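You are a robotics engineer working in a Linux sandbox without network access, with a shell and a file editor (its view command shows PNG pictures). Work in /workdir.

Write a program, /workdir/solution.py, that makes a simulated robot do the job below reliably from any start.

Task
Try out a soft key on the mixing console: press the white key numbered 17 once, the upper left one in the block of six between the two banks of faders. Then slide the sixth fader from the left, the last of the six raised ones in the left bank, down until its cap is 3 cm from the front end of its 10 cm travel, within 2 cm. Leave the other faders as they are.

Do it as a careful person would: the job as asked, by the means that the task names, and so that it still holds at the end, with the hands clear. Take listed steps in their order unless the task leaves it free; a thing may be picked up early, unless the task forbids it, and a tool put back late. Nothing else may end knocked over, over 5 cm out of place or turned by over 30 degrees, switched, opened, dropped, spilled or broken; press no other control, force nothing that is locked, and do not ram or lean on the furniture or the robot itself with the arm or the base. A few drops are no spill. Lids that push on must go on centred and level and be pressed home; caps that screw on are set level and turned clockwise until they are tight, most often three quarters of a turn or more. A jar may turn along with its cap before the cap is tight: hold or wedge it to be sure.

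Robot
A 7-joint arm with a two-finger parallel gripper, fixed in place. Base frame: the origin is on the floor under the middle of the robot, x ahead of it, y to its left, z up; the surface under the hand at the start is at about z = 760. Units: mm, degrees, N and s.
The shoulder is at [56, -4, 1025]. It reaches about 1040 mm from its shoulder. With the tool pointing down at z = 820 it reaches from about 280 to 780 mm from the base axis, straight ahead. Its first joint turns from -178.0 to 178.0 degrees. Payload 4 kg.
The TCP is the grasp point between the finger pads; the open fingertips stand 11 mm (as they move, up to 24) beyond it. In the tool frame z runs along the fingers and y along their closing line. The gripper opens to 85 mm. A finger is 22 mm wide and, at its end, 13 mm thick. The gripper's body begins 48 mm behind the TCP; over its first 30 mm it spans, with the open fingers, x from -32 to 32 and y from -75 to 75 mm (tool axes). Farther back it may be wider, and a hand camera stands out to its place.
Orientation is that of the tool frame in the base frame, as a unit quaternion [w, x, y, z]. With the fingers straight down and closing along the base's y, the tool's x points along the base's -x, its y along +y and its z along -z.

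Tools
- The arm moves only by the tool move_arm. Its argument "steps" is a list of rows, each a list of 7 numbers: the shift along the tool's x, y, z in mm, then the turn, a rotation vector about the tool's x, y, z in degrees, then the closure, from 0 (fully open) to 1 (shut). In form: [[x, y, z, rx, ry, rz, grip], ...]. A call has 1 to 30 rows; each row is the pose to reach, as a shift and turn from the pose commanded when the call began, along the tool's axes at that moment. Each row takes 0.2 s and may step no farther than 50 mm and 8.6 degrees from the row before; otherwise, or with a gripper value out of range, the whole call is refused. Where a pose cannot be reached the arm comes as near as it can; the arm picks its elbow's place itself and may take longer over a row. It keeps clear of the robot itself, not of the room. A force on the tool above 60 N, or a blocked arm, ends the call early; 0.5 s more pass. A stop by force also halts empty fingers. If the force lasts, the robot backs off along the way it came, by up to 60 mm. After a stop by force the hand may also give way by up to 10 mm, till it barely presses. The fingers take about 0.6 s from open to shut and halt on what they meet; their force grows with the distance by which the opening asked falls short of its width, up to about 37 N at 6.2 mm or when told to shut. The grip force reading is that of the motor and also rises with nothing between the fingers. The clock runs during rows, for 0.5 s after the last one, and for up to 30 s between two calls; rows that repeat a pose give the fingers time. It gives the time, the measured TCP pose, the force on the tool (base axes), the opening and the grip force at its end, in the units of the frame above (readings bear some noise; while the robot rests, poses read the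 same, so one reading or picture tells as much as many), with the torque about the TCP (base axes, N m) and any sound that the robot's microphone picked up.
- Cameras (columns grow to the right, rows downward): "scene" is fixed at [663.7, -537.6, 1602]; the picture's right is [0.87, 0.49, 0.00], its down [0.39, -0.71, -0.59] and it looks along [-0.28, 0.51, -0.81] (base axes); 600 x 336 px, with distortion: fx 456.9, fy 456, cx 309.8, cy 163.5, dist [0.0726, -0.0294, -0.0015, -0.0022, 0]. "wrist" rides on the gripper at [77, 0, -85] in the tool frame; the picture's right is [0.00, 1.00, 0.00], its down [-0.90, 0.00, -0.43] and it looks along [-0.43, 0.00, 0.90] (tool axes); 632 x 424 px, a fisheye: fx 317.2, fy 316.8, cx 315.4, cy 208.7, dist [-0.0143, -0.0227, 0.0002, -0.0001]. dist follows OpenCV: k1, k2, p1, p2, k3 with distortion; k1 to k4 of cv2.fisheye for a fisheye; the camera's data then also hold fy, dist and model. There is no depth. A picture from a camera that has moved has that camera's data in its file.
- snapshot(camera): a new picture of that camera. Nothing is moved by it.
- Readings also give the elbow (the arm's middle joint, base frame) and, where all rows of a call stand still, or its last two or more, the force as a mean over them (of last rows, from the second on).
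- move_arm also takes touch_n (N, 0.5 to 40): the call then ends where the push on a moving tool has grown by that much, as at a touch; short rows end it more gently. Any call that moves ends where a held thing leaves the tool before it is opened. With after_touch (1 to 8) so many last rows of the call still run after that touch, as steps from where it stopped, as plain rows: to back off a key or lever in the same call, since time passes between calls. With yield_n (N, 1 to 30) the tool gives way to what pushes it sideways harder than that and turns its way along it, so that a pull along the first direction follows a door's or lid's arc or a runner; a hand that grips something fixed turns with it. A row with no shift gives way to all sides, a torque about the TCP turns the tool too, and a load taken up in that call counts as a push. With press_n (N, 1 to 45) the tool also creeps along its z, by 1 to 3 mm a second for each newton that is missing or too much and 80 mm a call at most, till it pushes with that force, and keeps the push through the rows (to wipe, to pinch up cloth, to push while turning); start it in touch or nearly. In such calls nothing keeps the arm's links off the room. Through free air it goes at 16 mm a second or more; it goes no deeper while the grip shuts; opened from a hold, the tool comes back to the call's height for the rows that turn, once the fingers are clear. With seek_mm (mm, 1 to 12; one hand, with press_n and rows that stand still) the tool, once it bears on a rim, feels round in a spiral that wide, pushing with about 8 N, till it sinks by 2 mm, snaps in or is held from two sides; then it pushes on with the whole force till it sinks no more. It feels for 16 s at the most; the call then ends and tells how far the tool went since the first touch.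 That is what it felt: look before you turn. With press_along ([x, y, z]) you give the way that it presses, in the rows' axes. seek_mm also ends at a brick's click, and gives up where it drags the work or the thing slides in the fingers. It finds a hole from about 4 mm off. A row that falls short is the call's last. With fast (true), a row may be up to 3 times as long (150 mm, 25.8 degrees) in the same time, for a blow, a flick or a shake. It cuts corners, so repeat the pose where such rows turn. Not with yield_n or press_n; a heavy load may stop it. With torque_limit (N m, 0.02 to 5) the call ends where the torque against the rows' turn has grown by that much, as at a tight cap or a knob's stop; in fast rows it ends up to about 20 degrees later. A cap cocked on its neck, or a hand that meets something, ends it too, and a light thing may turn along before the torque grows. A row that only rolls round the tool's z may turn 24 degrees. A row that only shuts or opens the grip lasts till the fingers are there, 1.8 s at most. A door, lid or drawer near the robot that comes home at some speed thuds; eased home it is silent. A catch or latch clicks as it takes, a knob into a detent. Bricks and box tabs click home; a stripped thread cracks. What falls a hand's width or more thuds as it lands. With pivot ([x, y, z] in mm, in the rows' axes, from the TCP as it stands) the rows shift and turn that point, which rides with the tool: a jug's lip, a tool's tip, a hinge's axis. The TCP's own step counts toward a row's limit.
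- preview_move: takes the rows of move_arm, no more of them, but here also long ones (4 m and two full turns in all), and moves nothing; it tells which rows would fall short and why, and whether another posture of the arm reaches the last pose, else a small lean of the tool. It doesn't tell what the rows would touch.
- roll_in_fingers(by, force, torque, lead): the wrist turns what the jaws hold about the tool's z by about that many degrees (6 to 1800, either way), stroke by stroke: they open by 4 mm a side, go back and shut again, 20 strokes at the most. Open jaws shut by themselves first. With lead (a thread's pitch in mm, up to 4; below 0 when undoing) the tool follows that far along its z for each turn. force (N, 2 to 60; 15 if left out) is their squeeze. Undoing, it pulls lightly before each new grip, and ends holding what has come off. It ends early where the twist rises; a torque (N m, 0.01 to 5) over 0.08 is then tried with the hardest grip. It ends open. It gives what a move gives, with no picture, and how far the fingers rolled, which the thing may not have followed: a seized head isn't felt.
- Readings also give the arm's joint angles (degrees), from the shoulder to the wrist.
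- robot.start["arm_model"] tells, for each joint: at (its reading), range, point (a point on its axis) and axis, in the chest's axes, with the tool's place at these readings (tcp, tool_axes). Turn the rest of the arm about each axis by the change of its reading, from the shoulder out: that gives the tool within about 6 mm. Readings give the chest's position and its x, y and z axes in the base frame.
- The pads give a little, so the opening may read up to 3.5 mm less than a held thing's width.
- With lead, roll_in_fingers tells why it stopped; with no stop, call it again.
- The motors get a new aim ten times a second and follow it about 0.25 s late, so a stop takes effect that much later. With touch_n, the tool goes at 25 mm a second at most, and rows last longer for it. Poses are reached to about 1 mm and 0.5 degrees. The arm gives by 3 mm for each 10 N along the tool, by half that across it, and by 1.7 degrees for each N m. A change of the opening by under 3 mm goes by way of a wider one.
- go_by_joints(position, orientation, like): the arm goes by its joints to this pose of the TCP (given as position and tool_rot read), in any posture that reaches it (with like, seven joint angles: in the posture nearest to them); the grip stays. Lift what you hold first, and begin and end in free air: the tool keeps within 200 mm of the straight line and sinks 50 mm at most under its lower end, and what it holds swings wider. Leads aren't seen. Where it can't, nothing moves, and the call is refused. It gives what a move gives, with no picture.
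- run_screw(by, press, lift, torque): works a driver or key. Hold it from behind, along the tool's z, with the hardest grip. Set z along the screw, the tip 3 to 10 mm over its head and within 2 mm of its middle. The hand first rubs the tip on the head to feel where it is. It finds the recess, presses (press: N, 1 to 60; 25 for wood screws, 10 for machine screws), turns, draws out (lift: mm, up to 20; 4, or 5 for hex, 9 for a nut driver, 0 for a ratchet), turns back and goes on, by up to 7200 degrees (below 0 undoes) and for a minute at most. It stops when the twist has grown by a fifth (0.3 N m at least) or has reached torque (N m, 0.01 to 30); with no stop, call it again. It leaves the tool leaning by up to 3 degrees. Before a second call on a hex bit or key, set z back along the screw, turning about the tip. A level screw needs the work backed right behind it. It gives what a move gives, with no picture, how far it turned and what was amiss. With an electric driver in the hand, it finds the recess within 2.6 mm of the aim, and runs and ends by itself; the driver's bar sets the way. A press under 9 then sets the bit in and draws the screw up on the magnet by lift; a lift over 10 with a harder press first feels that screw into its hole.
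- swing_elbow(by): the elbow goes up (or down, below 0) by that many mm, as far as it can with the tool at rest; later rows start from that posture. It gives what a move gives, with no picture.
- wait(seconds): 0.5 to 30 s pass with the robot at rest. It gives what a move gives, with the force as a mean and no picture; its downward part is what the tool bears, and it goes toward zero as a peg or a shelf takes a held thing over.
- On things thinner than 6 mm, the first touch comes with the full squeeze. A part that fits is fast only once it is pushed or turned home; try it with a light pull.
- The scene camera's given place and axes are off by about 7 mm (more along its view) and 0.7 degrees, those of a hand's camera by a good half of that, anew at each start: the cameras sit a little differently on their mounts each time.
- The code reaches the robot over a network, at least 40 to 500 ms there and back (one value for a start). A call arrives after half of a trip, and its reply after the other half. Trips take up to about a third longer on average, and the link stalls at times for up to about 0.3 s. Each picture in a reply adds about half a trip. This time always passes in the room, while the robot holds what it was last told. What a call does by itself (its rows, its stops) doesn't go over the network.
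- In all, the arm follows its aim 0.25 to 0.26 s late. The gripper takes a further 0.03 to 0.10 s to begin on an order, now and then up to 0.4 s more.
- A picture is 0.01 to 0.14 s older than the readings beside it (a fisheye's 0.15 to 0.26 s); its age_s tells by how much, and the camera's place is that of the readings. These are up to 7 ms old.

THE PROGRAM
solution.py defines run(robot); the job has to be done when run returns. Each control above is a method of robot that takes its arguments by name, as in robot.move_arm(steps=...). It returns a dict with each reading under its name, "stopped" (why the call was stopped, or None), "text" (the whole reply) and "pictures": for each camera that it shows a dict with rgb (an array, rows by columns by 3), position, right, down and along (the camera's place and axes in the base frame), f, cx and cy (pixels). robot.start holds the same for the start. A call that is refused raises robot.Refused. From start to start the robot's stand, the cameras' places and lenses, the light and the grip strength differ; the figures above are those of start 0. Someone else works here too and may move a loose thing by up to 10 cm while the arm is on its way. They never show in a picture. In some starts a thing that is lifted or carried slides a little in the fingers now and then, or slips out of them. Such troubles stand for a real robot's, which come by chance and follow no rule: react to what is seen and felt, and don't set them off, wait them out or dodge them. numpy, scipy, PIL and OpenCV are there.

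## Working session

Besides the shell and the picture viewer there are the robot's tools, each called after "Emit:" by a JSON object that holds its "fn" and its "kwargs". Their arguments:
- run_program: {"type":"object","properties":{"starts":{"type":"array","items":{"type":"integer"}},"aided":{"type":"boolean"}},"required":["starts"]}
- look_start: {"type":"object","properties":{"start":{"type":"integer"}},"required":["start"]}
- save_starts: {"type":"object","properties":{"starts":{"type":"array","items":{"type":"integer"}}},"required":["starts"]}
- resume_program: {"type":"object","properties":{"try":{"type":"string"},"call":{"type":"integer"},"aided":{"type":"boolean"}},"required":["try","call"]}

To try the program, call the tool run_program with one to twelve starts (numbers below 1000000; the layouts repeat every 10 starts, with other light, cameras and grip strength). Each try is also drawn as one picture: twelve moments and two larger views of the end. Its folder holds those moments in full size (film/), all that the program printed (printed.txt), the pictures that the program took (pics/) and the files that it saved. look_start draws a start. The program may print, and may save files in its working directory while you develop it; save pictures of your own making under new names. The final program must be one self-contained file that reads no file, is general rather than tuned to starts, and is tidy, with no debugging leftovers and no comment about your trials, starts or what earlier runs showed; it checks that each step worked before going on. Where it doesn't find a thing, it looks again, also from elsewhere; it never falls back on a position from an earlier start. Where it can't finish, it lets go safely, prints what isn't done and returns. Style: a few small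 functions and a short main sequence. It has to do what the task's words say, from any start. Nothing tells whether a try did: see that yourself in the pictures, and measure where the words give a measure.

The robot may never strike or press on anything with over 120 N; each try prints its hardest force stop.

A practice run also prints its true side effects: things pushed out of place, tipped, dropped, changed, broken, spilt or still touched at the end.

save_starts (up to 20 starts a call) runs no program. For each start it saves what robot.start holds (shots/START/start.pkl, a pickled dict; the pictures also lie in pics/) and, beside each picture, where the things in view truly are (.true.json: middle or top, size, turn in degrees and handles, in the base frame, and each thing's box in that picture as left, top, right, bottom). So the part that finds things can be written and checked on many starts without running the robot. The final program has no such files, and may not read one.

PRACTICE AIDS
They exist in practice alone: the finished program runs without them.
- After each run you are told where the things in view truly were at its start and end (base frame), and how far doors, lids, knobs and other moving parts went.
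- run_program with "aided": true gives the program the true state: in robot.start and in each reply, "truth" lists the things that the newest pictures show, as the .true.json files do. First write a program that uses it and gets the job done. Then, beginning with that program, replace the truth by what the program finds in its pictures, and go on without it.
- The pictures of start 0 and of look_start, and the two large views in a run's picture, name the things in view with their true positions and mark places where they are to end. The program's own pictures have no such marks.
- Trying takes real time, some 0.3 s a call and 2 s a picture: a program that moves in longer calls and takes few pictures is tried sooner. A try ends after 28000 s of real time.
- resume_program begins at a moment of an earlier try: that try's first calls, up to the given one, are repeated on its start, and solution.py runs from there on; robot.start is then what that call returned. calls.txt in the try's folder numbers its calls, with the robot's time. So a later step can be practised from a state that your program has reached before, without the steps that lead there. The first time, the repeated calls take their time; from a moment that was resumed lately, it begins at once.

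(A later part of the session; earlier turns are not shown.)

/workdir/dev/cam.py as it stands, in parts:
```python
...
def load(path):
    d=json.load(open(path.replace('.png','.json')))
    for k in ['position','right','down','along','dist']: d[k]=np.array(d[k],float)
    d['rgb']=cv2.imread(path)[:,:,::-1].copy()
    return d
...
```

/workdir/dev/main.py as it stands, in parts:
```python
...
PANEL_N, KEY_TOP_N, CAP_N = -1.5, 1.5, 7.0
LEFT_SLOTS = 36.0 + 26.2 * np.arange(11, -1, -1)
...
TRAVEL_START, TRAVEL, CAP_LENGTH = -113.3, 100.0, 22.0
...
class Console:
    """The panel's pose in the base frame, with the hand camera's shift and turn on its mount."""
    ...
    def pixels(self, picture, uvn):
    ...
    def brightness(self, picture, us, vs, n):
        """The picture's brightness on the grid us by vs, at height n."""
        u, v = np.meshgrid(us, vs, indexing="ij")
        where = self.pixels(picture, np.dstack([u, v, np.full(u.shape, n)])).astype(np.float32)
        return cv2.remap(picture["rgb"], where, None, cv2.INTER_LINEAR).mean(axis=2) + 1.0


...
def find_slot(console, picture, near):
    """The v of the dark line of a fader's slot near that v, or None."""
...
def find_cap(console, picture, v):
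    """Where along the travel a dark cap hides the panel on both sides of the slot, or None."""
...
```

```bash
cd /workdir && cat dev/main.py && ls runs | tail -20
```

```text
"""Press soft key 17 of the mixing console once, then slide fader 6 down to 3 cm."""
import cv2
import numpy as np
from scipy.optimize import least_squares
from scipy.spatial import cKDTree
from scipy.spatial.transform import Rotation

# The console's layout, in mm. The origin is in the middle of key 17; u runs up the sloping
# panel, v to the operator's left and n out of the panel.
SLOPE = 4.0
SOFT_KEYS = [(u, v, 0.0) for v in (0.0, -26.0, -52.0) for u in (0.0, -15.0)]
LAYER_KEYS = [(u, -51.0, 0.0) for u in (-58.2, -77.2, -96.3, -115.3)]
KEYS = np.array(SOFT_KEYS + LAYER_KEYS)
KEYS_MIDDLE = (-57.0, -30.0, 0.0)
PANEL_N, KEY_TOP_N, CAP_N = -1.5, 1.5, 7.0
LEFT_SLOTS = 36.0 + 26.2 * np.arange(11, -1, -1)
RIGHT_SLOTS = -86.2 - 26.2 * np.arange(12)
TRAVEL_START, TRAVEL, CAP_LENGTH = -113.3, 100.0, 22.0
FADER, GOAL = 6, 30.0

# Parts of the shut gripper in the tool frame, in mm.
TOOL_DOWN = np.diag([-1.0, 1.0, -1.0])
CAMERA = np.array([77.0, 0.0, -85.0])
CLEAR_SIGHT = np.array([-0.17, 0.0, 0.985])
TIP = np.array([0.0, 0.0, 24.0])
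TIP_CORNER = np.array([11.0, -6.5, 24.0])
FINGER_WIDTH = 22.0


class Unfinished(Exception):
    """A step could not be done or confirmed."""


def turn(axis, degrees):
    return Rotation.from_euler(axis, degrees, degrees=True).as_matrix()


def tool_axes(yaw, lean, roll=0.0):
    """Fingers down with the camera behind them, their tips leaning ahead and to the left."""
    return turn("z", yaw) @ turn("x", roll) @ turn("y", -lean) @ TOOL_DOWN


def camera_axes(picture):
    return np.column_stack([picture["right"], picture["down"], picture["along"]])


def fisheye_radius(picture, angle):
    return angle * np.polyval([*picture["dist"][3::-1], 1.0], angle ** 2)


def sight_lines(picture, pixels):
    """Unit rays through the pixels, in the base frame."""
    flat = (pixels - (picture["cx"], picture["cy"])) / (picture["f"], picture["fy"])
    radius = np.maximum(np.linalg.norm(flat, axis=1, keepdims=True), 1e-9)
    angles = np.linspace(0.0, 1.4, 300)
    angle = np.interp(radius, fisheye_radius(picture, angles), angles)
    return np.hstack([flat / radius * np.sin(angle), np.cos(angle)]) @ camera_axes(picture).T


class Console:
    """The panel's pose in the base frame, with the hand camera's shift and turn on its mount."""

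    def __init__(self, origin, yaw, mount=(0.0,) * 6):
        self.origin, self.yaw, self.mount = np.array(origin), yaw, np.array(mount)
        self.axes = turn("z", yaw) @ turn("y", -SLOPE)

    def point(self, uvn):
        return self.origin + np.asarray(uvn, float) @ self.axes.T

    def pixels(self, picture, uvn):
        axes = camera_axes(picture)
        place = picture["position"] + axes @ self.mount[:3]
        axes = axes @ Rotation.from_rotvec(self.mount[3:], degrees=True).as_matrix()
        rays = (self.point(uvn) - place) @ axes
        side = np.maximum(np.linalg.norm(rays[..., :2], axis=-1, keepdims=True), 1e-9)
        radius = fisheye_radius(picture, np.arctan2(side, rays[..., 2:]))
        focal, centre = (picture["f"], picture["fy"]), (picture["cx"], picture["cy"])
        return rays[..., :2] / side * radius * focal + centre

    def brightness(self, picture, us, vs, n):
        """The picture's brightness on the grid us by vs, at height n."""
        u, v = np.meshgrid(us, vs, indexing="ij")
        where = self.pixels(picture, np.dstack([u, v, np.full(u.shape, n)])).astype(np.float32)
        return cv2.remap(picture["rgb"], where, None, cv2.INTER_LINEAR).mean(axis=2) + 1.0


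class Hand:
    """Moves of the shut gripper, given in the base frame."""

    def __init__(self, robot):
        self.robot, self.reading = robot, robot.start

    def pose(self):
        w, x, y, z = self.reading["tool_rot"]
        return np.array(self.reading["position"]), Rotation.from_quat([x, y, z, w]).as_matrix()

    def place_of(self, part):
        position, axes = self.pose()
        return position + axes @ part

    def send(self, shifts, turns=None, **options):
        """Run rows of shifts and rotation vectors along the base axes."""
        axes = self.pose()[1]
        turns = np.zeros_like(shifts) if turns is None else turns
        rows = np.column_stack([shifts @ axes, turns @ axes, np.ones(len(shifts))])
        self.reading = self.robot.move_arm(steps=rows.tolist(), **options)

    def move(self, part, target, axes, step=35.0, **options):
        """Carry a part of the tool to the target, and let the arm settle."""
        position, axes_now = self.pose()
        shift = target - axes @ part - position
        twist = Rotation.from_matrix(axes @ axes_now.T).as_rotvec(degrees=True)
        count = int(max(np.linalg.norm(shift) / step, np.linalg.norm(twist) / 7.0)) + 1
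        shares = np.minimum(np.arange(1, count + 3) / count, 1.0)[:30, None]
        self.send(shares * shift, shares * twist, **options)
        if self.reading["stopped"]:
            raise Unfinished(f"the hand met something: {self.reading['stopped']}")

    def reach(self, part, target, axes, **options):
        """Move, and make sure that the part has arrived."""
        for _ in range(4):
            self.move(part, target, axes, **options)
            if np.linalg.norm(self.place_of(part) - target) < 2.5:
                return
        raise Unfinished("the hand does not reach its target")

    def lift(self, height):
        self.send(np.outer([0.1, 0.25, 0.5, 0.75, 1.0], (0.0, 0.0, height)))

    def go_to_lookout(self, reach, bearing, height):
        """Go elbow up, with room for the wrist to turn. Tells whether the arm could."""
        x, y, z, w = Rotation.from_matrix(tool_axes(bearing + 20.0, 15.0)).as_quat().tolist()
        try:
            self.reading = self.robot.go_by_joints(
                position=(turn("z", bearing) @ (reach, 0.0, height)).tolist(),
                orientation=[w, x, y, z], like=[bearing, 15.0, 0.0, 85.0, 0.0, 65.0, -160.0])
        except self.robot.Refused:
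            return False
        self.send(np.zeros((2, 3)))
        return True

    def picture(self):
        return self.robot.snapshot(camera="wrist")["pictures"]["wrist"]

    def look_at(self, target, axes, distance):
        """Take a picture with the target in the part of the view that the fingers leave free."""
        self.move(CAMERA + distance * CLEAR_SIGHT, target, axes)
        return self.picture()


def white_spots(picture):
    """Pixel centres of compact blobs that are bright in all three colours."""
    white = cv2.GaussianBlur(picture["rgb"].min(axis=2), (0, 0), 0.6)
    spots = np.empty((0, 2))
    for share in (0.6, 0.72, 0.48, 0.84, 0.38):
        mask = (white > share * np.percentile(white, 99.9)).astype(np.uint8)
        _, _, stats, centres = cv2.connectedComponentsWithStats(mask, connectivity=4)
        width, height, area = stats[:, 2:].T
        centres = centres[(area >= 12) & (area <= 1500) & (area > 0.5 * width * height)
                          & (width < 2.5 * height) & (height < 2.5 * width)]
        if len(spots) and len(centres):
            centres = centres[cKDTree(spots).query(centres)[0] > 3.0]
        spots = np.vstack([spots, centres])
    return spots


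def find_slot(console, picture, near):
    """The v of the dark line of a fader's slot near that v, or None."""
    us, vs = TRAVEL_START + np.arange(0.0, TRAVEL, 2.0), near + np.arange(-6.0, 6.1, 0.25)
    line, left, right = (console.brightness(picture, us, vs + side, PANEL_N)
                         for side in (0.0, 3.5, -3.5))
    darkness = np.median(1.0 - line / np.minimum(left, right), axis=0)
    if darkness.max() < 0.2:
        return None
    return np.average(vs, weights=np.maximum(darkness - darkness.max() / 2, 0.0))


def find_cap(console, picture, v):
    """Where along the travel a dark cap hides the panel on both sides of the slot, or None."""
    along = np.arange(-15.0, TRAVEL + 15.0, 0.5)

    def beside(offset):
        bands = (console.brightness(picture, TRAVEL_START + along, v + side + (-0.7, 0.0, 0.7), CAP_N)
                 for side in np.array([offset, -offset]))
        return np.array([np.median(band, axis=1) for band in bands])

    covered = beside(3.5).max(axis=0) < 0.65 * beside(9.0).min(axis=0)
    window = np.ones(int(2 * CAP_LENGTH) + 1)
    share = np.convolve(covered, window / len(window), "same")
    return along[share >= share.max() - 0.03].mean() if share.max() > 0.25 else None


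def fit_console(guess, views):
    """Fit the console's pose and the camera's mount to the views; also gives the rms error (px)."""
    mount_spread = np.array([5.0, 5.0, 8.0, 0.5, 0.5, 0.5])

    def errors(x):
        console = Console(x[:3], x[3], x[4:])
        return np.concatenate([(console.pixels(picture, keys) - pixels).ravel()
                               for picture, keys, pixels in views])

    x = least_squares(lambda x: np.concatenate([errors(x) / 0.4, x[4:] / mount_spread]),
                      [*guess.origin, guess.yaw, *guess.mount], loss="soft_l1", f_scale=2.0).x
    return Console(x[:3], x[3], x[4:]), np.sqrt(np.mean(errors(x) ** 2))


def key_matches(picture):
    """Yield poses of the console, best first, that put its keys on white spots of the picture."""
    spots = white_spots(picture)
    rays = sight_lines(picture, spots)
    spots, rays = spots[rays[:, 2] < -0.3], rays[rays[:, 2] < -0.3]
    rays = rays / -rays[:, 2:]
    # Any two spots, taken for the ends of the block's upper row, fix a depth and a yaw.
    first, last = np.nonzero(~np.eye(len(spots), dtype=bool))
    row = rays[first] - rays[last]
    depth = -KEYS[4, 1] / np.maximum(np.linalg.norm(row, axis=1), 1e-9)
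    yaw = np.arctan2(-row[:, 0], row[:, 1])
    likely = (depth > 100.0) & (depth < 600.0) & (np.abs(yaw) < 1.0)
    if not likely.any():
        return
    depth, yaw = depth[likely, None], yaw[likely]
    origins = rays[first[likely]] * depth
    axes = Rotation.from_rotvec(np.outer(yaw, (0, 0, 1))).as_matrix() @ turn("y", -SLOPE)
    keys = origins[:, None] + KEYS @ axes.transpose(0, 2, 1)
    miss, nearest = cKDTree(rays).query(keys / -keys[..., 2:])
    miss = miss * depth / (2.5 + 0.04 * np.abs(KEYS[:, 0]))
    found = miss < 1.0
    whole = np.flatnonzero(found[:, :6].all(axis=1) & (found[:, 6:].sum(axis=1) >= 2))
    for i in sorted(whole, key=lambda i: np.minimum(miss[i], 1.0).sum()):
        view = (picture, KEYS[found[i]], spots[nearest[i][found[i]]])
        yield Console(picture["position"] + origins[i], np.degrees(yaw[i])), view


def find_console(picture):
    """The console and the view of its keys, if they lie between two banks of faders; else None."""
    for guess, view in key_matches(picture):
        console, error = fit_console(guess, [view])
        slots = [find_slot(console, picture, v) for v in (*LEFT_SLOTS[-3:], *RIGHT_SLOTS[:3])]
        if error < 1.0 and slots.count(None) <= 2:
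            return console, view
    return None


def search_console(hand):
    """Find the console roughly, looking over the desk from the height of the start."""
    height = hand.pose()[0][2]
    for reach in (500.0, 420.0, 580.0):
        for bearing in (-15.0, 10.0, -40.0):
            match = hand.go_to_lookout(reach, bearing, height) and find_console(hand.picture())
            if match:
                return match[0]
    raise Unfinished("the block of soft keys was not found")


def survey_console(hand, console):
    """Measure the console closely. Turning the hand between views reveals the mount's error."""
    poses = [(15, 28, 230), (95, 0, 190), (15, 0, 230), (20, 24, 270), (80, 8, 230), (10, 5, 270)]
    views = []
    for yaw, lean, distance in poses + poses:
        axes = tool_axes(console.yaw + yaw, lean)
        match = find_console(hand.look_at(console.point(KEYS_MIDDLE), axes, distance))
        if not match:
            continue
        views.append(match[1])
        console, error = fit_console(match[0], views)
        if error > 0.8:
            console, views = match[0], [match[1]]
        rights = np.array([picture["right"] for picture, _, _ in views])
        if len(views) >= 3 and (rights @ rights.T).min() < 0.6:
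            print("DEV", np.round(console.origin, 1), round(console.yaw, 2), np.round(console.mount, 1), round(error, 2), len(views), hand.reading["joint angles"])  # DEV
            return console
    raise Unfinished("the console could not be measured well enough")


def soft_keys_lit(hand, console):
    """For each soft key, whether it shines white. A press switches its light."""
    picture = hand.look_at(console.point((-8.0, -15.0, 0.0)), tool_axes(console.yaw + 10, 15), 180.0)
    us, vs = np.arange(-3.0, 3.1), np.arange(-4.0, 4.1)
    shine = np.array([np.median(console.brightness(picture, u + us, v + vs, KEY_TOP_N))
                      for u, v, _ in SOFT_KEYS])
    tips = [(hand.place_of(np.array([11.0, y, 24.0])) - console.origin) @ console.axes for y in (-6.5, 6.5)]  # DEV
    print("DEV shine", shine.round(), "tip", console.pixels(picture, np.array(tips)).round(1).tolist())  # DEV
    return shine > 0.75 * np.median(shine)


def press_key(hand, console):
    """Tap key 17 with one corner of the fingertips, and confirm it by the key's light.

    The stroke is even and the release quick, so that the key does not chatter. It aims past the
    key's short travel; the give of the arm turns that into a push of about 10 N.
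    """
    axes, up = tool_axes(console.yaw, lean=20.0, roll=12.0), console.axes[:, 2]
    spot = console.point((-0.5, -0.5, KEY_TOP_N))
    lit_before = soft_keys_lit(hand, console)
    for depth in (8.0, 11.0):
        hand.reach(TIP_CORNER, spot + 30.0 * up, axes)
        hand.reach(TIP_CORNER, spot + 12.0 * up, axes, step=5.0, touch_n=5.0)
        print("DEV hover", ((hand.place_of(TIP_CORNER) - spot) @ console.axes).round(1), hand.reading["joint angles"])  # DEV
        heights = [*np.linspace(12.0, -depth, 5)[1:], -depth, 4.0, 16.0, 28.0]
        hand.send(spot - hand.place_of(TIP_CORNER) + np.outer(heights, up))
        clicks = str(hand.reading.get("heard")).count("click")
        print("DEV clicks", clicks, hand.reading["stopped"])  # DEV
        hand.lift(20.0)
        switched = soft_keys_lit(hand, console) != lit_before
        if switched[0] and not switched[1:].any() and clicks <= 1:
            return
        if clicks or switched.any():
            raise Unfinished(f"{clicks} clicks and the lights do not confirm one press of key 17")
    raise Unfinished("key 17 did not respond")


def read_fader(hand, console):
    """The v of the fader's slot and the place of its cap along the travel."""
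    near = LEFT_SLOTS[FADER - 1]
    middle = console.point((TRAVEL_START + TRAVEL / 2, near, 0.0))
    for yaw, lean, distance in ((15, 5, 190), (30, 15, 210), (60, 0, 190)):
        picture = hand.look_at(middle, tool_axes(console.yaw + yaw, lean), distance)
        v = find_slot(console, picture, near)
        cap = None if v is None else find_cap(console, picture, v)
        print("DEV fader", v and round(v, 1), cap)  # DEV
        if cap is not None:
            return v, cap
    raise Unfinished("the fader's cap was not found")


def push_cap(hand, console, v, cap):
    """Lower the shut fingers over the slot, beyond the cap, and push the cap to the goal."""
    axes, side = tool_axes(console.yaw, SLOPE), np.sign(cap - GOAL)

    def beyond(cap_at, gap, height):
        u = TRAVEL_START + cap_at + side * ((CAP_LENGTH + FINGER_WIDTH) / 2 + gap)
        return console.point((u, v - 2.0 * side, PANEL_N + height))

    hand.reach(TIP, beyond(cap, 10.0, 30.0), axes)
    print("DEV above", hand.reading["joint angles"], hand.reading["tool_rot"])  # DEV
    try:
        hand.reach(TIP, beyond(cap, 10.0, 6.0), axes, step=4.0, touch_n=5.0)
        hand.move(TIP, beyond(GOAL, 0.0, 6.0), axes, step=4.0, touch_n=8.0)
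        print("DEV pushed", ((hand.place_of(TIP) - console.origin) @ console.axes).round(1), hand.reading["joint angles"], hand.reading["tool_rot"])  # DEV
        hand.move(TIP, beyond(GOAL, 5.0, 8.0), axes)
    except Unfinished as reason:
        print(f"The push was cut short ({reason}).")
    hand.lift(30.0)


def slide_fader(hand, console):
    """Push the fader's cap until it is seen at the goal; gives its place along the travel."""
    v, cap = read_fader(hand, console)
    for _ in range(3):
        if abs(cap - GOAL) > 7.0:
            push_cap(hand, console, v, cap)
            v, cap = read_fader(hand, console)
    if abs(cap - GOAL) > 15.0:
        raise Unfinished(f"the cap stands at {cap:.0f} mm")
    return cap


def run(robot):
    hand = Hand(robot)
    to_do = ["press key 17 once", "slide fader 6 to 3 cm"]
    try:
        console = survey_console(hand, search_console(hand))
        press_key(hand, console)
        to_do.pop(0)
        cap = slide_fader(hand, console)
        print(f"Done: key 17 pressed once, fader 6 at {cap:.0f} mm.")
    except (Unfinished, robot.Refused) as reason:
        print(f"Not done: {', '.join(to_do)} ({reason}).")
    hand.lift(60.0)
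005_start1
005_start2
006_start1
007_start1
008_start1
009_start1
009_start3
010_start1
010_start2
011_start1
012_start1
013_start1
013_start4
013_start6
013_start8
014_start6
015_start11
015_start14
015_start6
015_start9
```

```bash
cd /workdir && ls runs/015_start9 runs/015_start9/pics runs/015_start9/film && cat runs/015_start9/printed.txt && cat dev/cam.py && cat runs/015_start9/calls.txt | cut -c1-200
```

```text
runs/015_start9:
calls.txt
film
film.png
pics
printed.txt
solution.py

runs/015_start9/film:
00_0s.png
01_5s.png
02_5s.png
03_14s.png
04_20s.png
05_26s.png
06_26s.png
07_32s.png
08_38s.png
09_45s.png
10_45s.png
11_48s.png

runs/015_start9/pics:
000_scene.json
000_scene.png
000_wrist.json
000_wrist.png
004_wrist.json
004_wrist.png
006_wrist.json
006_wrist.png
009_wrist.json
009_wrist.png
011_wrist.json
011_wrist.png
014_wrist.json
014_wrist.png
021_wrist.json
021_wrist.png
024_wrist.json
024_wrist.png
034_wrist.json
034_wrist.png
DEV [ 679.3 -213.2  845.1] -0.34 [ 3.8 -3.  -4.8 -0.1  0.3  0. ] 0.1 3 [-18.9, 51.0, 7.9, 38.8, -6.0, 90.5, -141.3]
DEV shine [201. 200. 200. 199. 198. 197.] tip [[291.7, 243.8], [323.0, 243.9]]
DEV hover [-0.1 -0.6 12.3] [-28.9, 46.2, -1.8, 71.3, -23.0, 51.9, -142.0]
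DEV clicks 1 None
DEV shine [ 91. 205. 204. 203. 202. 201.] tip [[292.0, 244.2], [323.3, 244.2]]
DEV fader 193.4 62.25
DEV above [4.4, 43.3, 13.2, 71.0, -10.7, 62.9, -170.9] [0.035, 0.003, 0.999, 0.002]
DEV pushed [-62.6 192.    5.6] [10.3, 40.8, 21.6, 83.1, -17.1, 55.3, -165.0] [0.034, 0.003, 0.999, -0.003]
DEV fader 193.4 27.75
Done: key 17 pressed once, fader 6 at 28 mm.
import numpy as np, cv2, json, pickle
def load(path):
    d=json.load(open(path.replace('.png','.json')))
    for k in ['position','right','down','along','dist']: d[k]=np.array(d[k],float)
    d['rgb']=cv2.imread(path)[:,:,::-1].copy()
    return d
def project(pic,P):
    P=np.asarray(P,float)
    q=(P-pic['position'])@np.array([pic['right'],pic['down'],pic['along']]).T
    k=pic['dist']
    if pic['model']=='fisheye':
        r=np.hypot(q[...,0],q[...,1]); th=np.arctan2(r,q[...,2])
        t2=th*th
        d=th*(1+t2*(k[0]+t2*(k[1]+t2*(k[2]+t2*k[3]))))/np.maximum(r,1e-9)
        x,y=q[...,0]*d,q[...,1]*d
    else:
        a,b=q[...,0]/q[...,2],q[...,1]/q[...,2]; r2=a*a+b*b
        g=1+r2*(k[0]+r2*(k[1]+r2*k[4]))
        x=a*g+2*k[2]*a*b+k[3]*(r2+2*a*a); y=b*g+k[2]*(r2+2*b*b)+2*k[3]*a*b
    return np.stack([pic['cx']+pic['f']*x,pic['cy']+pic['fy']*y],-1)
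def rect(pic,o,U,V,ur,vr,s):
    # rows: u from high to low; cols: v from high to low
    u=np.arange(ur[1],ur[0],-1/s); v=np.arange(vr[1],vr[0],-1/s)
    P=o+u[:,None,None]*U+v[None,:,None]*V
    m=project(pic,P).astype(np.float32)
    return cv2.remap(pic['rgb'],m[...,0],m[...,1],cv2.INTER_CUBIC)
1 5.1 s go_by_joints
2 6.8 s move_arm
3 7.0 s snapshot
4 9.8 s move_arm
5 10.0 s snapshot
6 13.9 s move_arm
7 14.1 s snapshot
8 17.9 s move_arm
9 18.1 s snapshot
10 20.1 s move_arm
11 20.2 s snapshot
12 22.0 s move_arm
13 23.9 s move_arm
14 26.2 s move_arm
15 27.9 s move_arm
16 29.6 s move_arm
17 29.7 s snapshot
18 32.3 s move_arm
19 32.5 s snapshot
20 34.3 s move_arm
21 35.6 s move_arm
22 38.1 s move_arm
23 41.5 s move_arm
24 42.8 s move_arm
25 44.5 s move_arm
26 46.1 s move_arm
27 46.3 s snapshot
28 48.1 s move_arm
```

```bash
cd /workdir && python3 -c "
import cv2,numpy as np
ims=[]
for s in (9,6,11,14):
    import glob
    fs=sorted(glob.glob(f'runs/015_start{s}/pics/*wrist.png'))[-2:]
    ims.append(np.hstack([cv2.imread(f) for f in fs]))
cv2.imwrite('view/cap4.png',np.vstack(ims))
"
```

```text
(no output)
```

View /workdir/view/cap4.png

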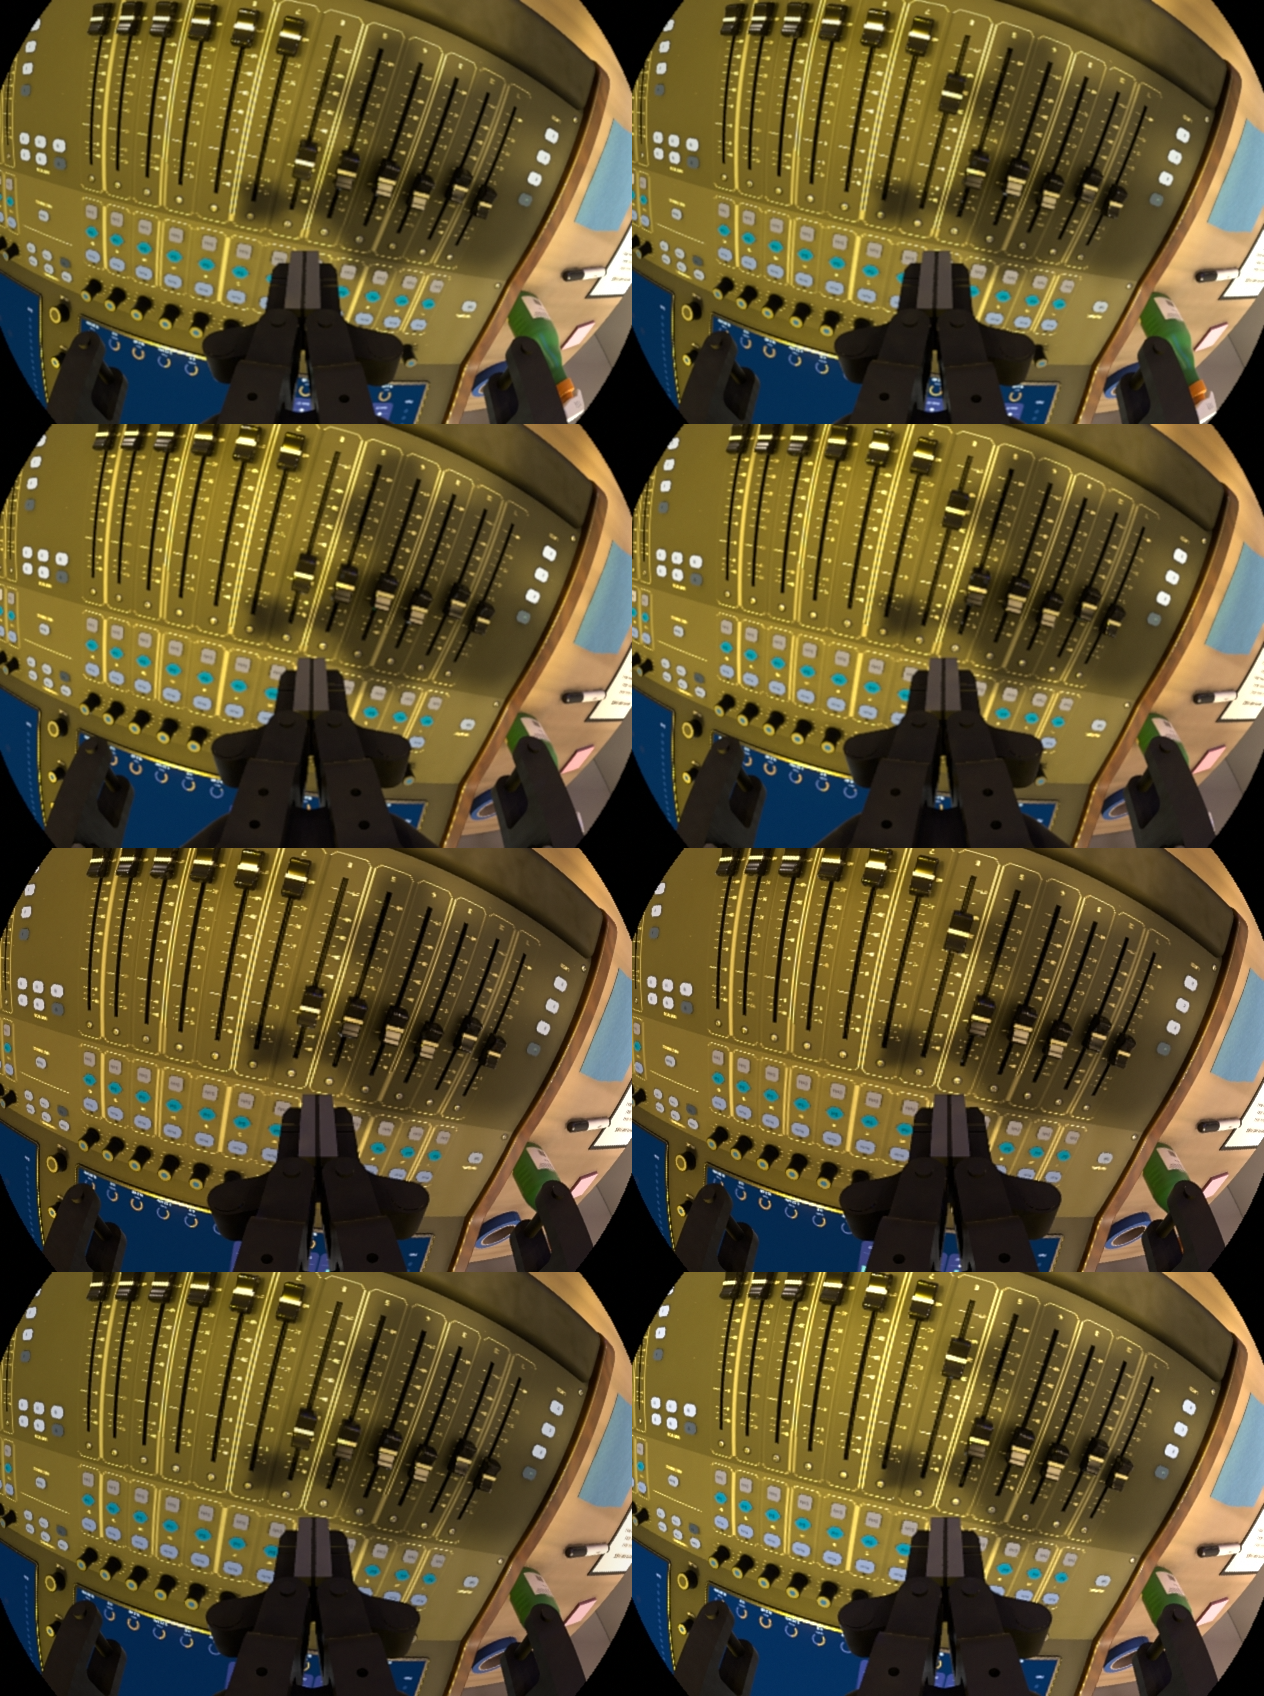

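View /workdir/runs/015_start9/film.png

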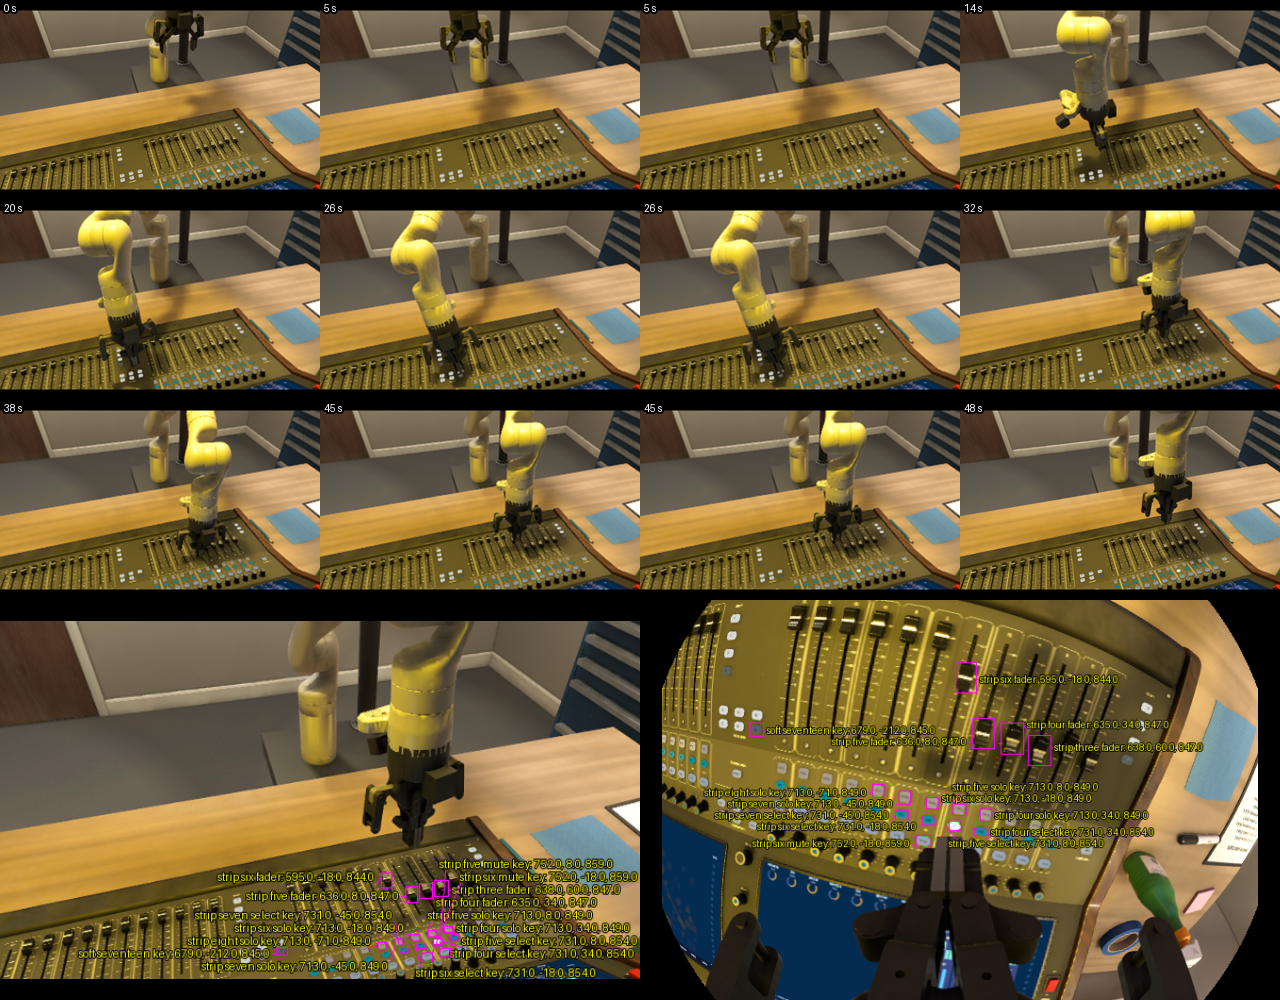

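```bash
cd /workdir && cat > dev/capview.py <<'EOF'
import sys, glob, re, numpy as np, cv2
sys.path.insert(0,'dev')
import cam, main as m
def console_of(run):
    t=open(run+'/printed.txt').read()
    g=re.search(r'DEV \[([^\]]*)\] (\S+) \[([^\]]*)\]',t)
    return m.Console([float(x) for x in g[1].split()],float(g[2]),[float(x) for x in g[3].split()])
if __name__=='__main__':
    tiles=[]
    for run in sys.argv[1:]:
        c=console_of(run)
        for f in sorted(glob.glob(run+'/pics/*wrist.png'))[-2:]:
            p=cam.load(f)
            v=m.find_slot(c,p,m.LEFT_SLOTS[5])
            us=m.TRAVEL_START+np.arange(115,-15,-0.2); vs=v+np.arange(15,-15,-0.2)
            u,vv=np.meshgrid(us,vs,indexing='ij')
            w=c.pixels(p,np.dstack([u,vv,np.full(u.shape,m.CAP_N)])).astype(np.float32)
            t=cv2.remap(p['rgb'],w,None,cv2.INTER_CUBIC)[:,:,::-1].copy()
            cap=m.find_cap(c,p,v)
            for a in range(0,101,10):
                y=int((115-a)/0.2); cv2.line(t,(0,y),(6,y),(255,255,255),1); cv2.putText(t,str(a),(7,y+4),0,0.35,(255,255,255))
            y=int((115-cap)/0.2); cv2.line(t,(130,y),(150,y),(0,0,255),2)
            tiles.append(t)
    cv2.imwrite('view/caps.png',np.hstack(tiles))
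EOF
python3 dev/capview.py runs/015_start9 runs/015_start6 runs/015_start11 runs/015_start14
python3 -c "
import cv2,numpy as np
a=cv2.imread('runs/015_start9/pics/000_scene.png'); b=cv2.imread('runs/015_start9/pics/004_wrist.png')
a=cv2.resize(a,None,fx=424/336,fy=424/336)
cv2.imwrite('view/sel.png',np.hstack([a,b]))"
```

```text
(no output)
```

View /workdir/view/caps.png

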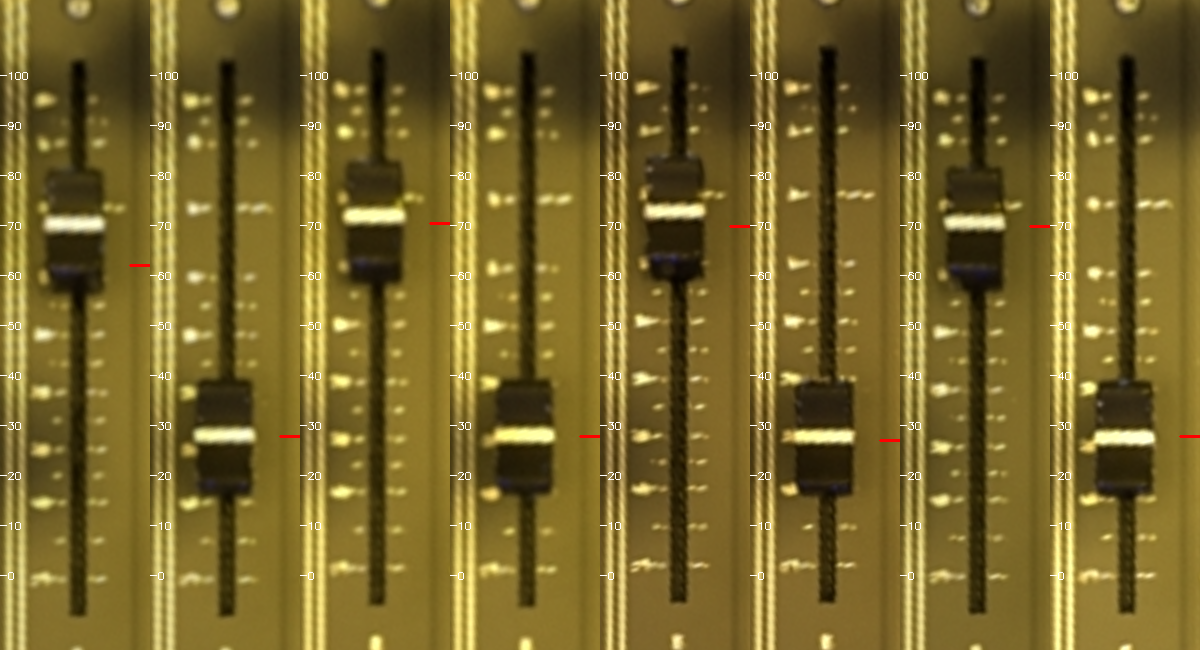

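View /workdir/view/sel.png

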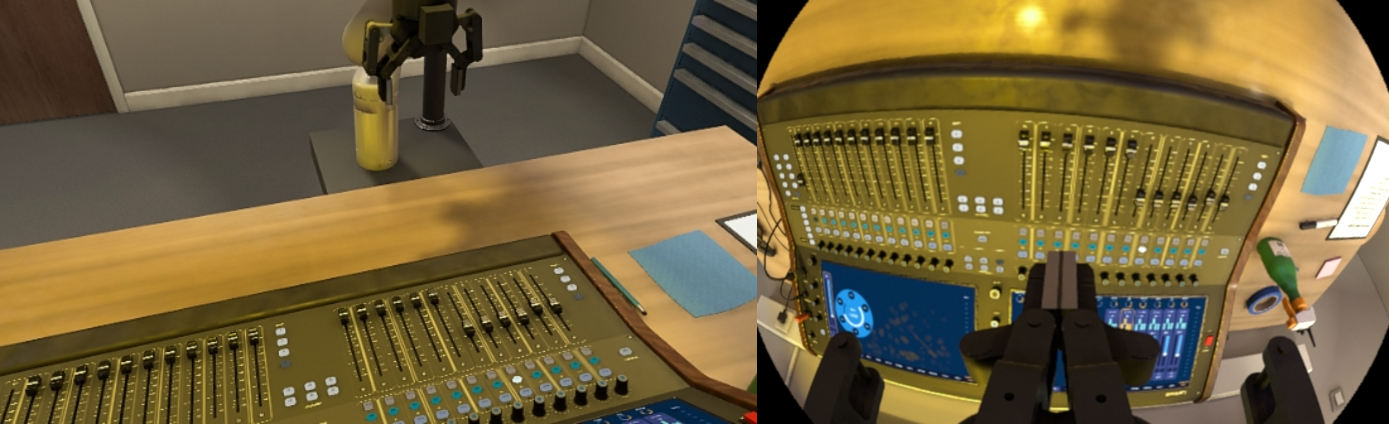

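```bash
cd /workdir && cat > dev/captest.py <<'EOF'
import sys, glob, numpy as np
sys.path.insert(0,'dev')
import cam, main as m
from capview import console_of
from main import *
def hidden(console,picture,v,thr=0.7):
    along=np.arange(-5.0,TRAVEL+0.1,0.5)
    line,left,right=(console.brightness(picture,TRAVEL_START+along,v+side+np.array([-0.5,0,0.5]),CAP_N).mean(axis=1) for side in (0.0,3.5,-3.5))
    covered=line>thr*np.minimum(left,right)
    window=np.ones(int(2*CAP_LENGTH)+1)
    share=np.convolve(covered,window/len(window),'same')
    return along[share>=share.max()-0.03].mean(), share.max(), covered.mean()
def stripe(console,picture,v):
    along=np.arange(-3.0,TRAVEL+3.1,0.5)
    across=v+np.arange(-3.0,3.1)
    mid,front,back=(console.brightness(picture,TRAVEL_START+along+s,across,CAP_N) for s in (0,-4,4))
    score=mid.min(axis=1)/np.maximum(np.median(front,axis=1),np.median(back,axis=1))
    i=score.argmax()
    return along[i],score[i],score[np.abs(along-along[i])>5].max()
for run in sys.argv[1:]:
    c=console_of(run)
    for f in sorted(glob.glob(run+'/pics/*wrist.png'))[-2:]:
        p=cam.load(f)
        print(f)
        for k in range(2,9):
            v=m.find_slot(c,p,m.LEFT_SLOTS[k])
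            print('  ',k+1,round(v-m.LEFT_SLOTS[k],1),m.find_cap(c,p,v),np.round(hidden(c,p,v),2),np.round(stripe(c,p,v),2))
EOF
python3 dev/captest.py runs/015_start9 runs/015_start6 runs/015_start11 runs/015_start14
```

```text
runs/015_start9/pics/024_wrist.png
   3 0.5 None [47.5  1.   1. ] [63.    1.36  1.13]
   4 0.4 None [47.5  1.   1. ] [59.5   2.31  1.15]
   5 0.4 62.25 [47.5  1.   1. ] [70.    2.41  1.91]
   6 0.2 62.0 [70.25  0.98  0.21] [70.5   4.8   1.28]
   7 0.1 0.25 [2.5  0.69 0.15] [-1.5   6.4   0.87]
   8 0.1 1.0 [47.5  1.   1. ] [-2.   5.8  0.8]
   9 0.0 None [47.5  1.   1. ] [-1.5   5.66  0.97]
runs/015_start9/pics/034_wrist.png
   3 0.5 None [47.5  1.   1. ] [62.5   2.44  1.08]
   4 0.5 None [37.    1.    0.99] [59.5   2.11  1.14]
   5 0.5 62.0 [48.75  1.    0.99] [69.5   3.07  1.77]
   6 0.2 27.75 [27.75  0.98  0.21] [28.    5.93  0.82]
   7 0.2 -1.5 [2.5  0.69 0.15] [-1.5   6.17  0.84]
   8 0.1 None [54.5   1.    0.99] [-2.    5.88  0.83]
   9 0.1 None [47.5  1.   1. ] [-1.5   5.49  0.95]
runs/015_start6/pics/029_wrist.png
   3 -0.1 None [47.5  1.   1. ] [64.5   1.36  1.18]
   4 -0.1 None [47.5  1.   1. ] [61.5   1.54  1.31]
   5 0.0 None [51.    1.    0.99] [72.    3.25  1.66]
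   6 -0.1 70.25 [71.    1.    0.22] [72.5   5.02  1.22]
   7 -0.2 2.25 [3.25 0.76 0.16] [0.   5.85 0.89]
   8 -0.1 None [47.5  1.   1. ] [-0.5   5.62  0.82]
   9 -0.0 None [47.5  1.   1. ] [0.   5.15 0.97]
runs/015_start6/pics/039_wrist.png
   3 0.3 None [47.5  1.   1. ] [64.5   1.4   1.12]
   4 0.3 None [47.5  1.   1. ] [61.5   2.37  1.18]
   5 0.4 63.75 [51.25  1.    0.95] [71.5   3.29  1.53]
   6 0.3 27.75 [27.75  0.98  0.21] [28.5   5.97  0.89]
   7 0.3 0.5 [3.25 0.76 0.16] [0.   5.9  0.86]
   8 0.3 None [47.75  1.    1.  ] [-0.5   5.41  0.76]
   9 0.4 None [47.5  1.   1. ] [0.   5.23 0.98]
runs/015_start11/pics/024_wrist.png
   3 0.4 None [47.5  1.   1. ] [66.    1.61  1.4 ]
   4 0.3 None [47.5  1.   1. ] [62.    2.59  1.46]
   5 0.3 65.25 [47.5  1.   1. ] [72.5   2.27  2.13]
   6 0.1 69.75 [71.5   1.    0.22] [73.    5.38  1.22]
   7 -0.1 2.75 [3.5  0.78 0.17] [1.   6.58 0.94]
   8 -0.1 3.5 [47.5  1.   1. ] [0.   6.16 0.81]
   9 -0.1 None [47.5  1.   1. ] [1.   6.45 0.9 ]
runs/015_start11/pics/033_wrist.png
   3 0.3 None [47.5  1.   1. ] [77.    1.45  1.37]
   4 0.2 None [47.5  1.   1. ] [62.    2.06  1.4 ]
   5 0.2 65.25 [47.5  1.   1. ] [72.5   2.73  2.09]
   6 -0.1 27.0 [28.25  1.    0.22] [28.    6.67  0.8 ]
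   7 -0.1 2.5 [3.5  0.78 0.17] [1.   6.16 0.86]
   8 -0.1 3.25 [47.75  1.    1.  ] [0.   6.13 0.78]
   9 -0.1 None [47.5  1.   1. ] [1.   6.04 0.92]
runs/015_start14/pics/024_wrist.png
   3 -0.1 None [47.5  1.   1. ] [63.5   1.82  1.16]
   4 -0.1 None [47.5  1.   1. ] [60.    2.58  1.17]
   5 -0.1 63.0 [48.    1.    0.99] [70.5   3.    1.23]
   6 -0.3 69.75 [69.75  1.    0.22] [71.    5.1   1.43]
   7 -0.5 0.5 [2.5  0.69 0.15] [-1.5   6.47  0.89]
   8 -0.5 6.75 [54.75  1.    0.98] [-2.    6.23  0.83]
   9 -0.5 None [47.5  1.   1. ] [-1.    6.08  0.93]
runs/015_start14/pics/032_wrist.png
   3 0.4 None [47.5  1.   1. ] [63.5   2.67  1.21]
   4 0.3 None [47.5  1.   1. ] [60.    2.42  1.4 ]
   5 0.3 63.25 [47.75  1.    1.  ] [70.5   3.14  1.49]
   6 -0.1 27.75 [28.    1.    0.21] [28.    5.44  0.84]
   7 -0.2 0.75 [2.75 0.71 0.15] [-1.5   5.33  0.87]
   8 -0.3 None [47.5  1.   1. ] [-2.    5.28  0.81]
   9 -0.3 None [47.5  1.   1. ] [-1.5   5.1   0.95]
```

```bash
cd /workdir && sed -i 's/np.array(\[-0.5,0,0.5\]),CAP_N)/np.array([-0.5,0,0.5]),PANEL_N)/; s/along=np.arange(-5.0,TRAVEL+0.1,0.5)/along=np.arange(-5.0,TRAVEL+0.1,0.5)/' dev/captest.py && python3 dev/captest.py runs/015_start9 runs/015_start6 runs/015_start11 runs/015_start14 | cut -c1-60
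```

```text
runs/015_start9/pics/024_wrist.png
   3 0.5 None [72.5   1.    0.22] [63.    1.36  1.13]
   4 0.4 None [70.75  1.    0.25] [59.5   2.31  1.15]
   5 0.4 62.25 [72.5   1.    0.24] [70.    2.41  1.91]
   6 0.2 62.0 [73.25  0.98  0.21] [70.5   4.8   1.28]
   7 0.1 0.25 [2.25 0.67 0.14] [-1.5   6.4   0.87]
   8 0.1 1.0 [2.25 0.67 0.14] [-2.   5.8  0.8]
   9 0.0 None [2.5  0.69 0.15] [-1.5   5.66  0.97]
runs/015_start9/pics/034_wrist.png
   3 0.5 None [72.75  1.    0.22] [62.5   2.44  1.08]
   4 0.5 None [71.    1.    0.25] [59.5   2.11  1.14]
   5 0.5 62.0 [73.    1.    0.21] [69.5   3.07  1.77]
   6 0.2 27.75 [28.75  1.    0.22] [28.    5.93  0.82]
   7 0.2 -1.5 [2.25 0.67 0.14] [-1.5   6.17  0.84]
   8 0.1 None [2.25 0.67 0.14] [-2.    5.88  0.83]
   9 0.1 None [2.5  0.69 0.15] [-1.5   5.49  0.95]
runs/015_start6/pics/029_wrist.png
   3 -0.1 None [76.75  1.    0.23] [64.5   1.36  1.18]
   4 -0.1 None [72.    1.    0.24] [61.5   1.54  1.31]
   5 0.0 None [74.25  1.    0.23] [72.    3.25  1.66]
   6 -0.1 70.25 [73.5   1.    0.23] [72.5   5.02  1.22]
   7 -0.2 2.25 [3.   0.73 0.16] [0.   5.85 0.89]
   8 -0.1 None [3.25 0.76 0.16] [-0.5   5.62  0.82]
   9 -0.0 None [3.25 0.76 0.16] [0.   5.15 0.97]
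runs/015_start6/pics/039_wrist.png
   3 0.3 None [74.5   1.    0.22] [64.5   1.4   1.12]
   4 0.3 None [71.75  1.    0.24] [61.5   2.37  1.18]
   5 0.4 63.75 [74.75  1.    0.22] [71.5   3.29  1.53]
   6 0.3 27.75 [28.5   1.    0.22] [28.5   5.97  0.89]
   7 0.3 0.5 [3.   0.73 0.16] [0.   5.9  0.86]
   8 0.3 None [3.25 0.76 0.16] [-0.5   5.41  0.76]
   9 0.4 None [3.25 0.76 0.16] [0.   5.23 0.98]
runs/015_start11/pics/024_wrist.png
   3 0.4 None [75.75  0.93  0.2 ] [66.    1.61  1.4 ]
   4 0.3 None [72.5   1.    0.23] [62.    2.59  1.46]
   5 0.3 65.25 [74.    1.    0.22] [72.5   2.27  2.13]
   6 0.1 69.75 [74.25  1.    0.23] [73.    5.38  1.22]
   7 -0.1 2.75 [3.25 0.76 0.16] [1.   6.58 0.94]
   8 -0.1 3.5 [3.5  0.78 0.17] [0.   6.16 0.81]
   9 -0.1 None [3.75 0.8  0.17] [1.   6.45 0.9 ]
runs/015_start11/pics/033_wrist.png
   3 0.3 None [75.25  0.98  0.22] [77.    1.45  1.37]
   4 0.2 None [72.75  1.    0.24] [62.    2.06  1.4 ]
   5 0.2 65.25 [74.25  1.    0.23] [72.5   2.73  2.09]
   6 -0.1 27.0 [28.75  1.    0.23] [28.    6.67  0.8 ]
   7 -0.1 2.5 [3.25 0.76 0.16] [1.   6.16 0.86]
   8 -0.1 3.25 [3.5  0.78 0.17] [0.   6.13 0.78]
   9 -0.1 None [3.75 0.8  0.17] [1.   6.04 0.92]
runs/015_start14/pics/024_wrist.png
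   3 -0.1 None [72.75  1.    0.22] [63.5   1.82  1.16]
   4 -0.1 None [70.5   1.    0.23] [60.    2.58  1.17]
   5 -0.1 63.0 [73.    1.    0.21] [70.5   3.    1.23]
   6 -0.3 69.75 [72.5   1.    0.23] [71.    5.1   1.43]
   7 -0.5 0.5 [2.25 0.67 0.14] [-1.5   6.47  0.89]
   8 -0.5 6.75 [2.5  0.69 0.15] [-2.    6.23  0.83]
   9 -0.5 None [2.5  0.69 0.15] [-1.    6.08  0.93]
runs/015_start14/pics/032_wrist.png
   3 0.4 None [74.    0.96  0.2 ] [63.5   2.67  1.21]
   4 0.3 None [70.75  1.    0.23] [60.    2.42  1.4 ]
   5 0.3 63.25 [72.75  1.    0.23] [70.5   3.14  1.49]
   6 -0.1 27.75 [28.5   1.    0.22] [28.    5.44  0.84]
   7 -0.2 0.75 [2.25 0.67 0.14] [-1.5   5.33  0.87]
   8 -0.3 None [2.5  0.69 0.15] [-2.    5.28  0.81]
   9 -0.3 None [2.5  0.69 0.15] [-1.5   5.1   0.95]
```

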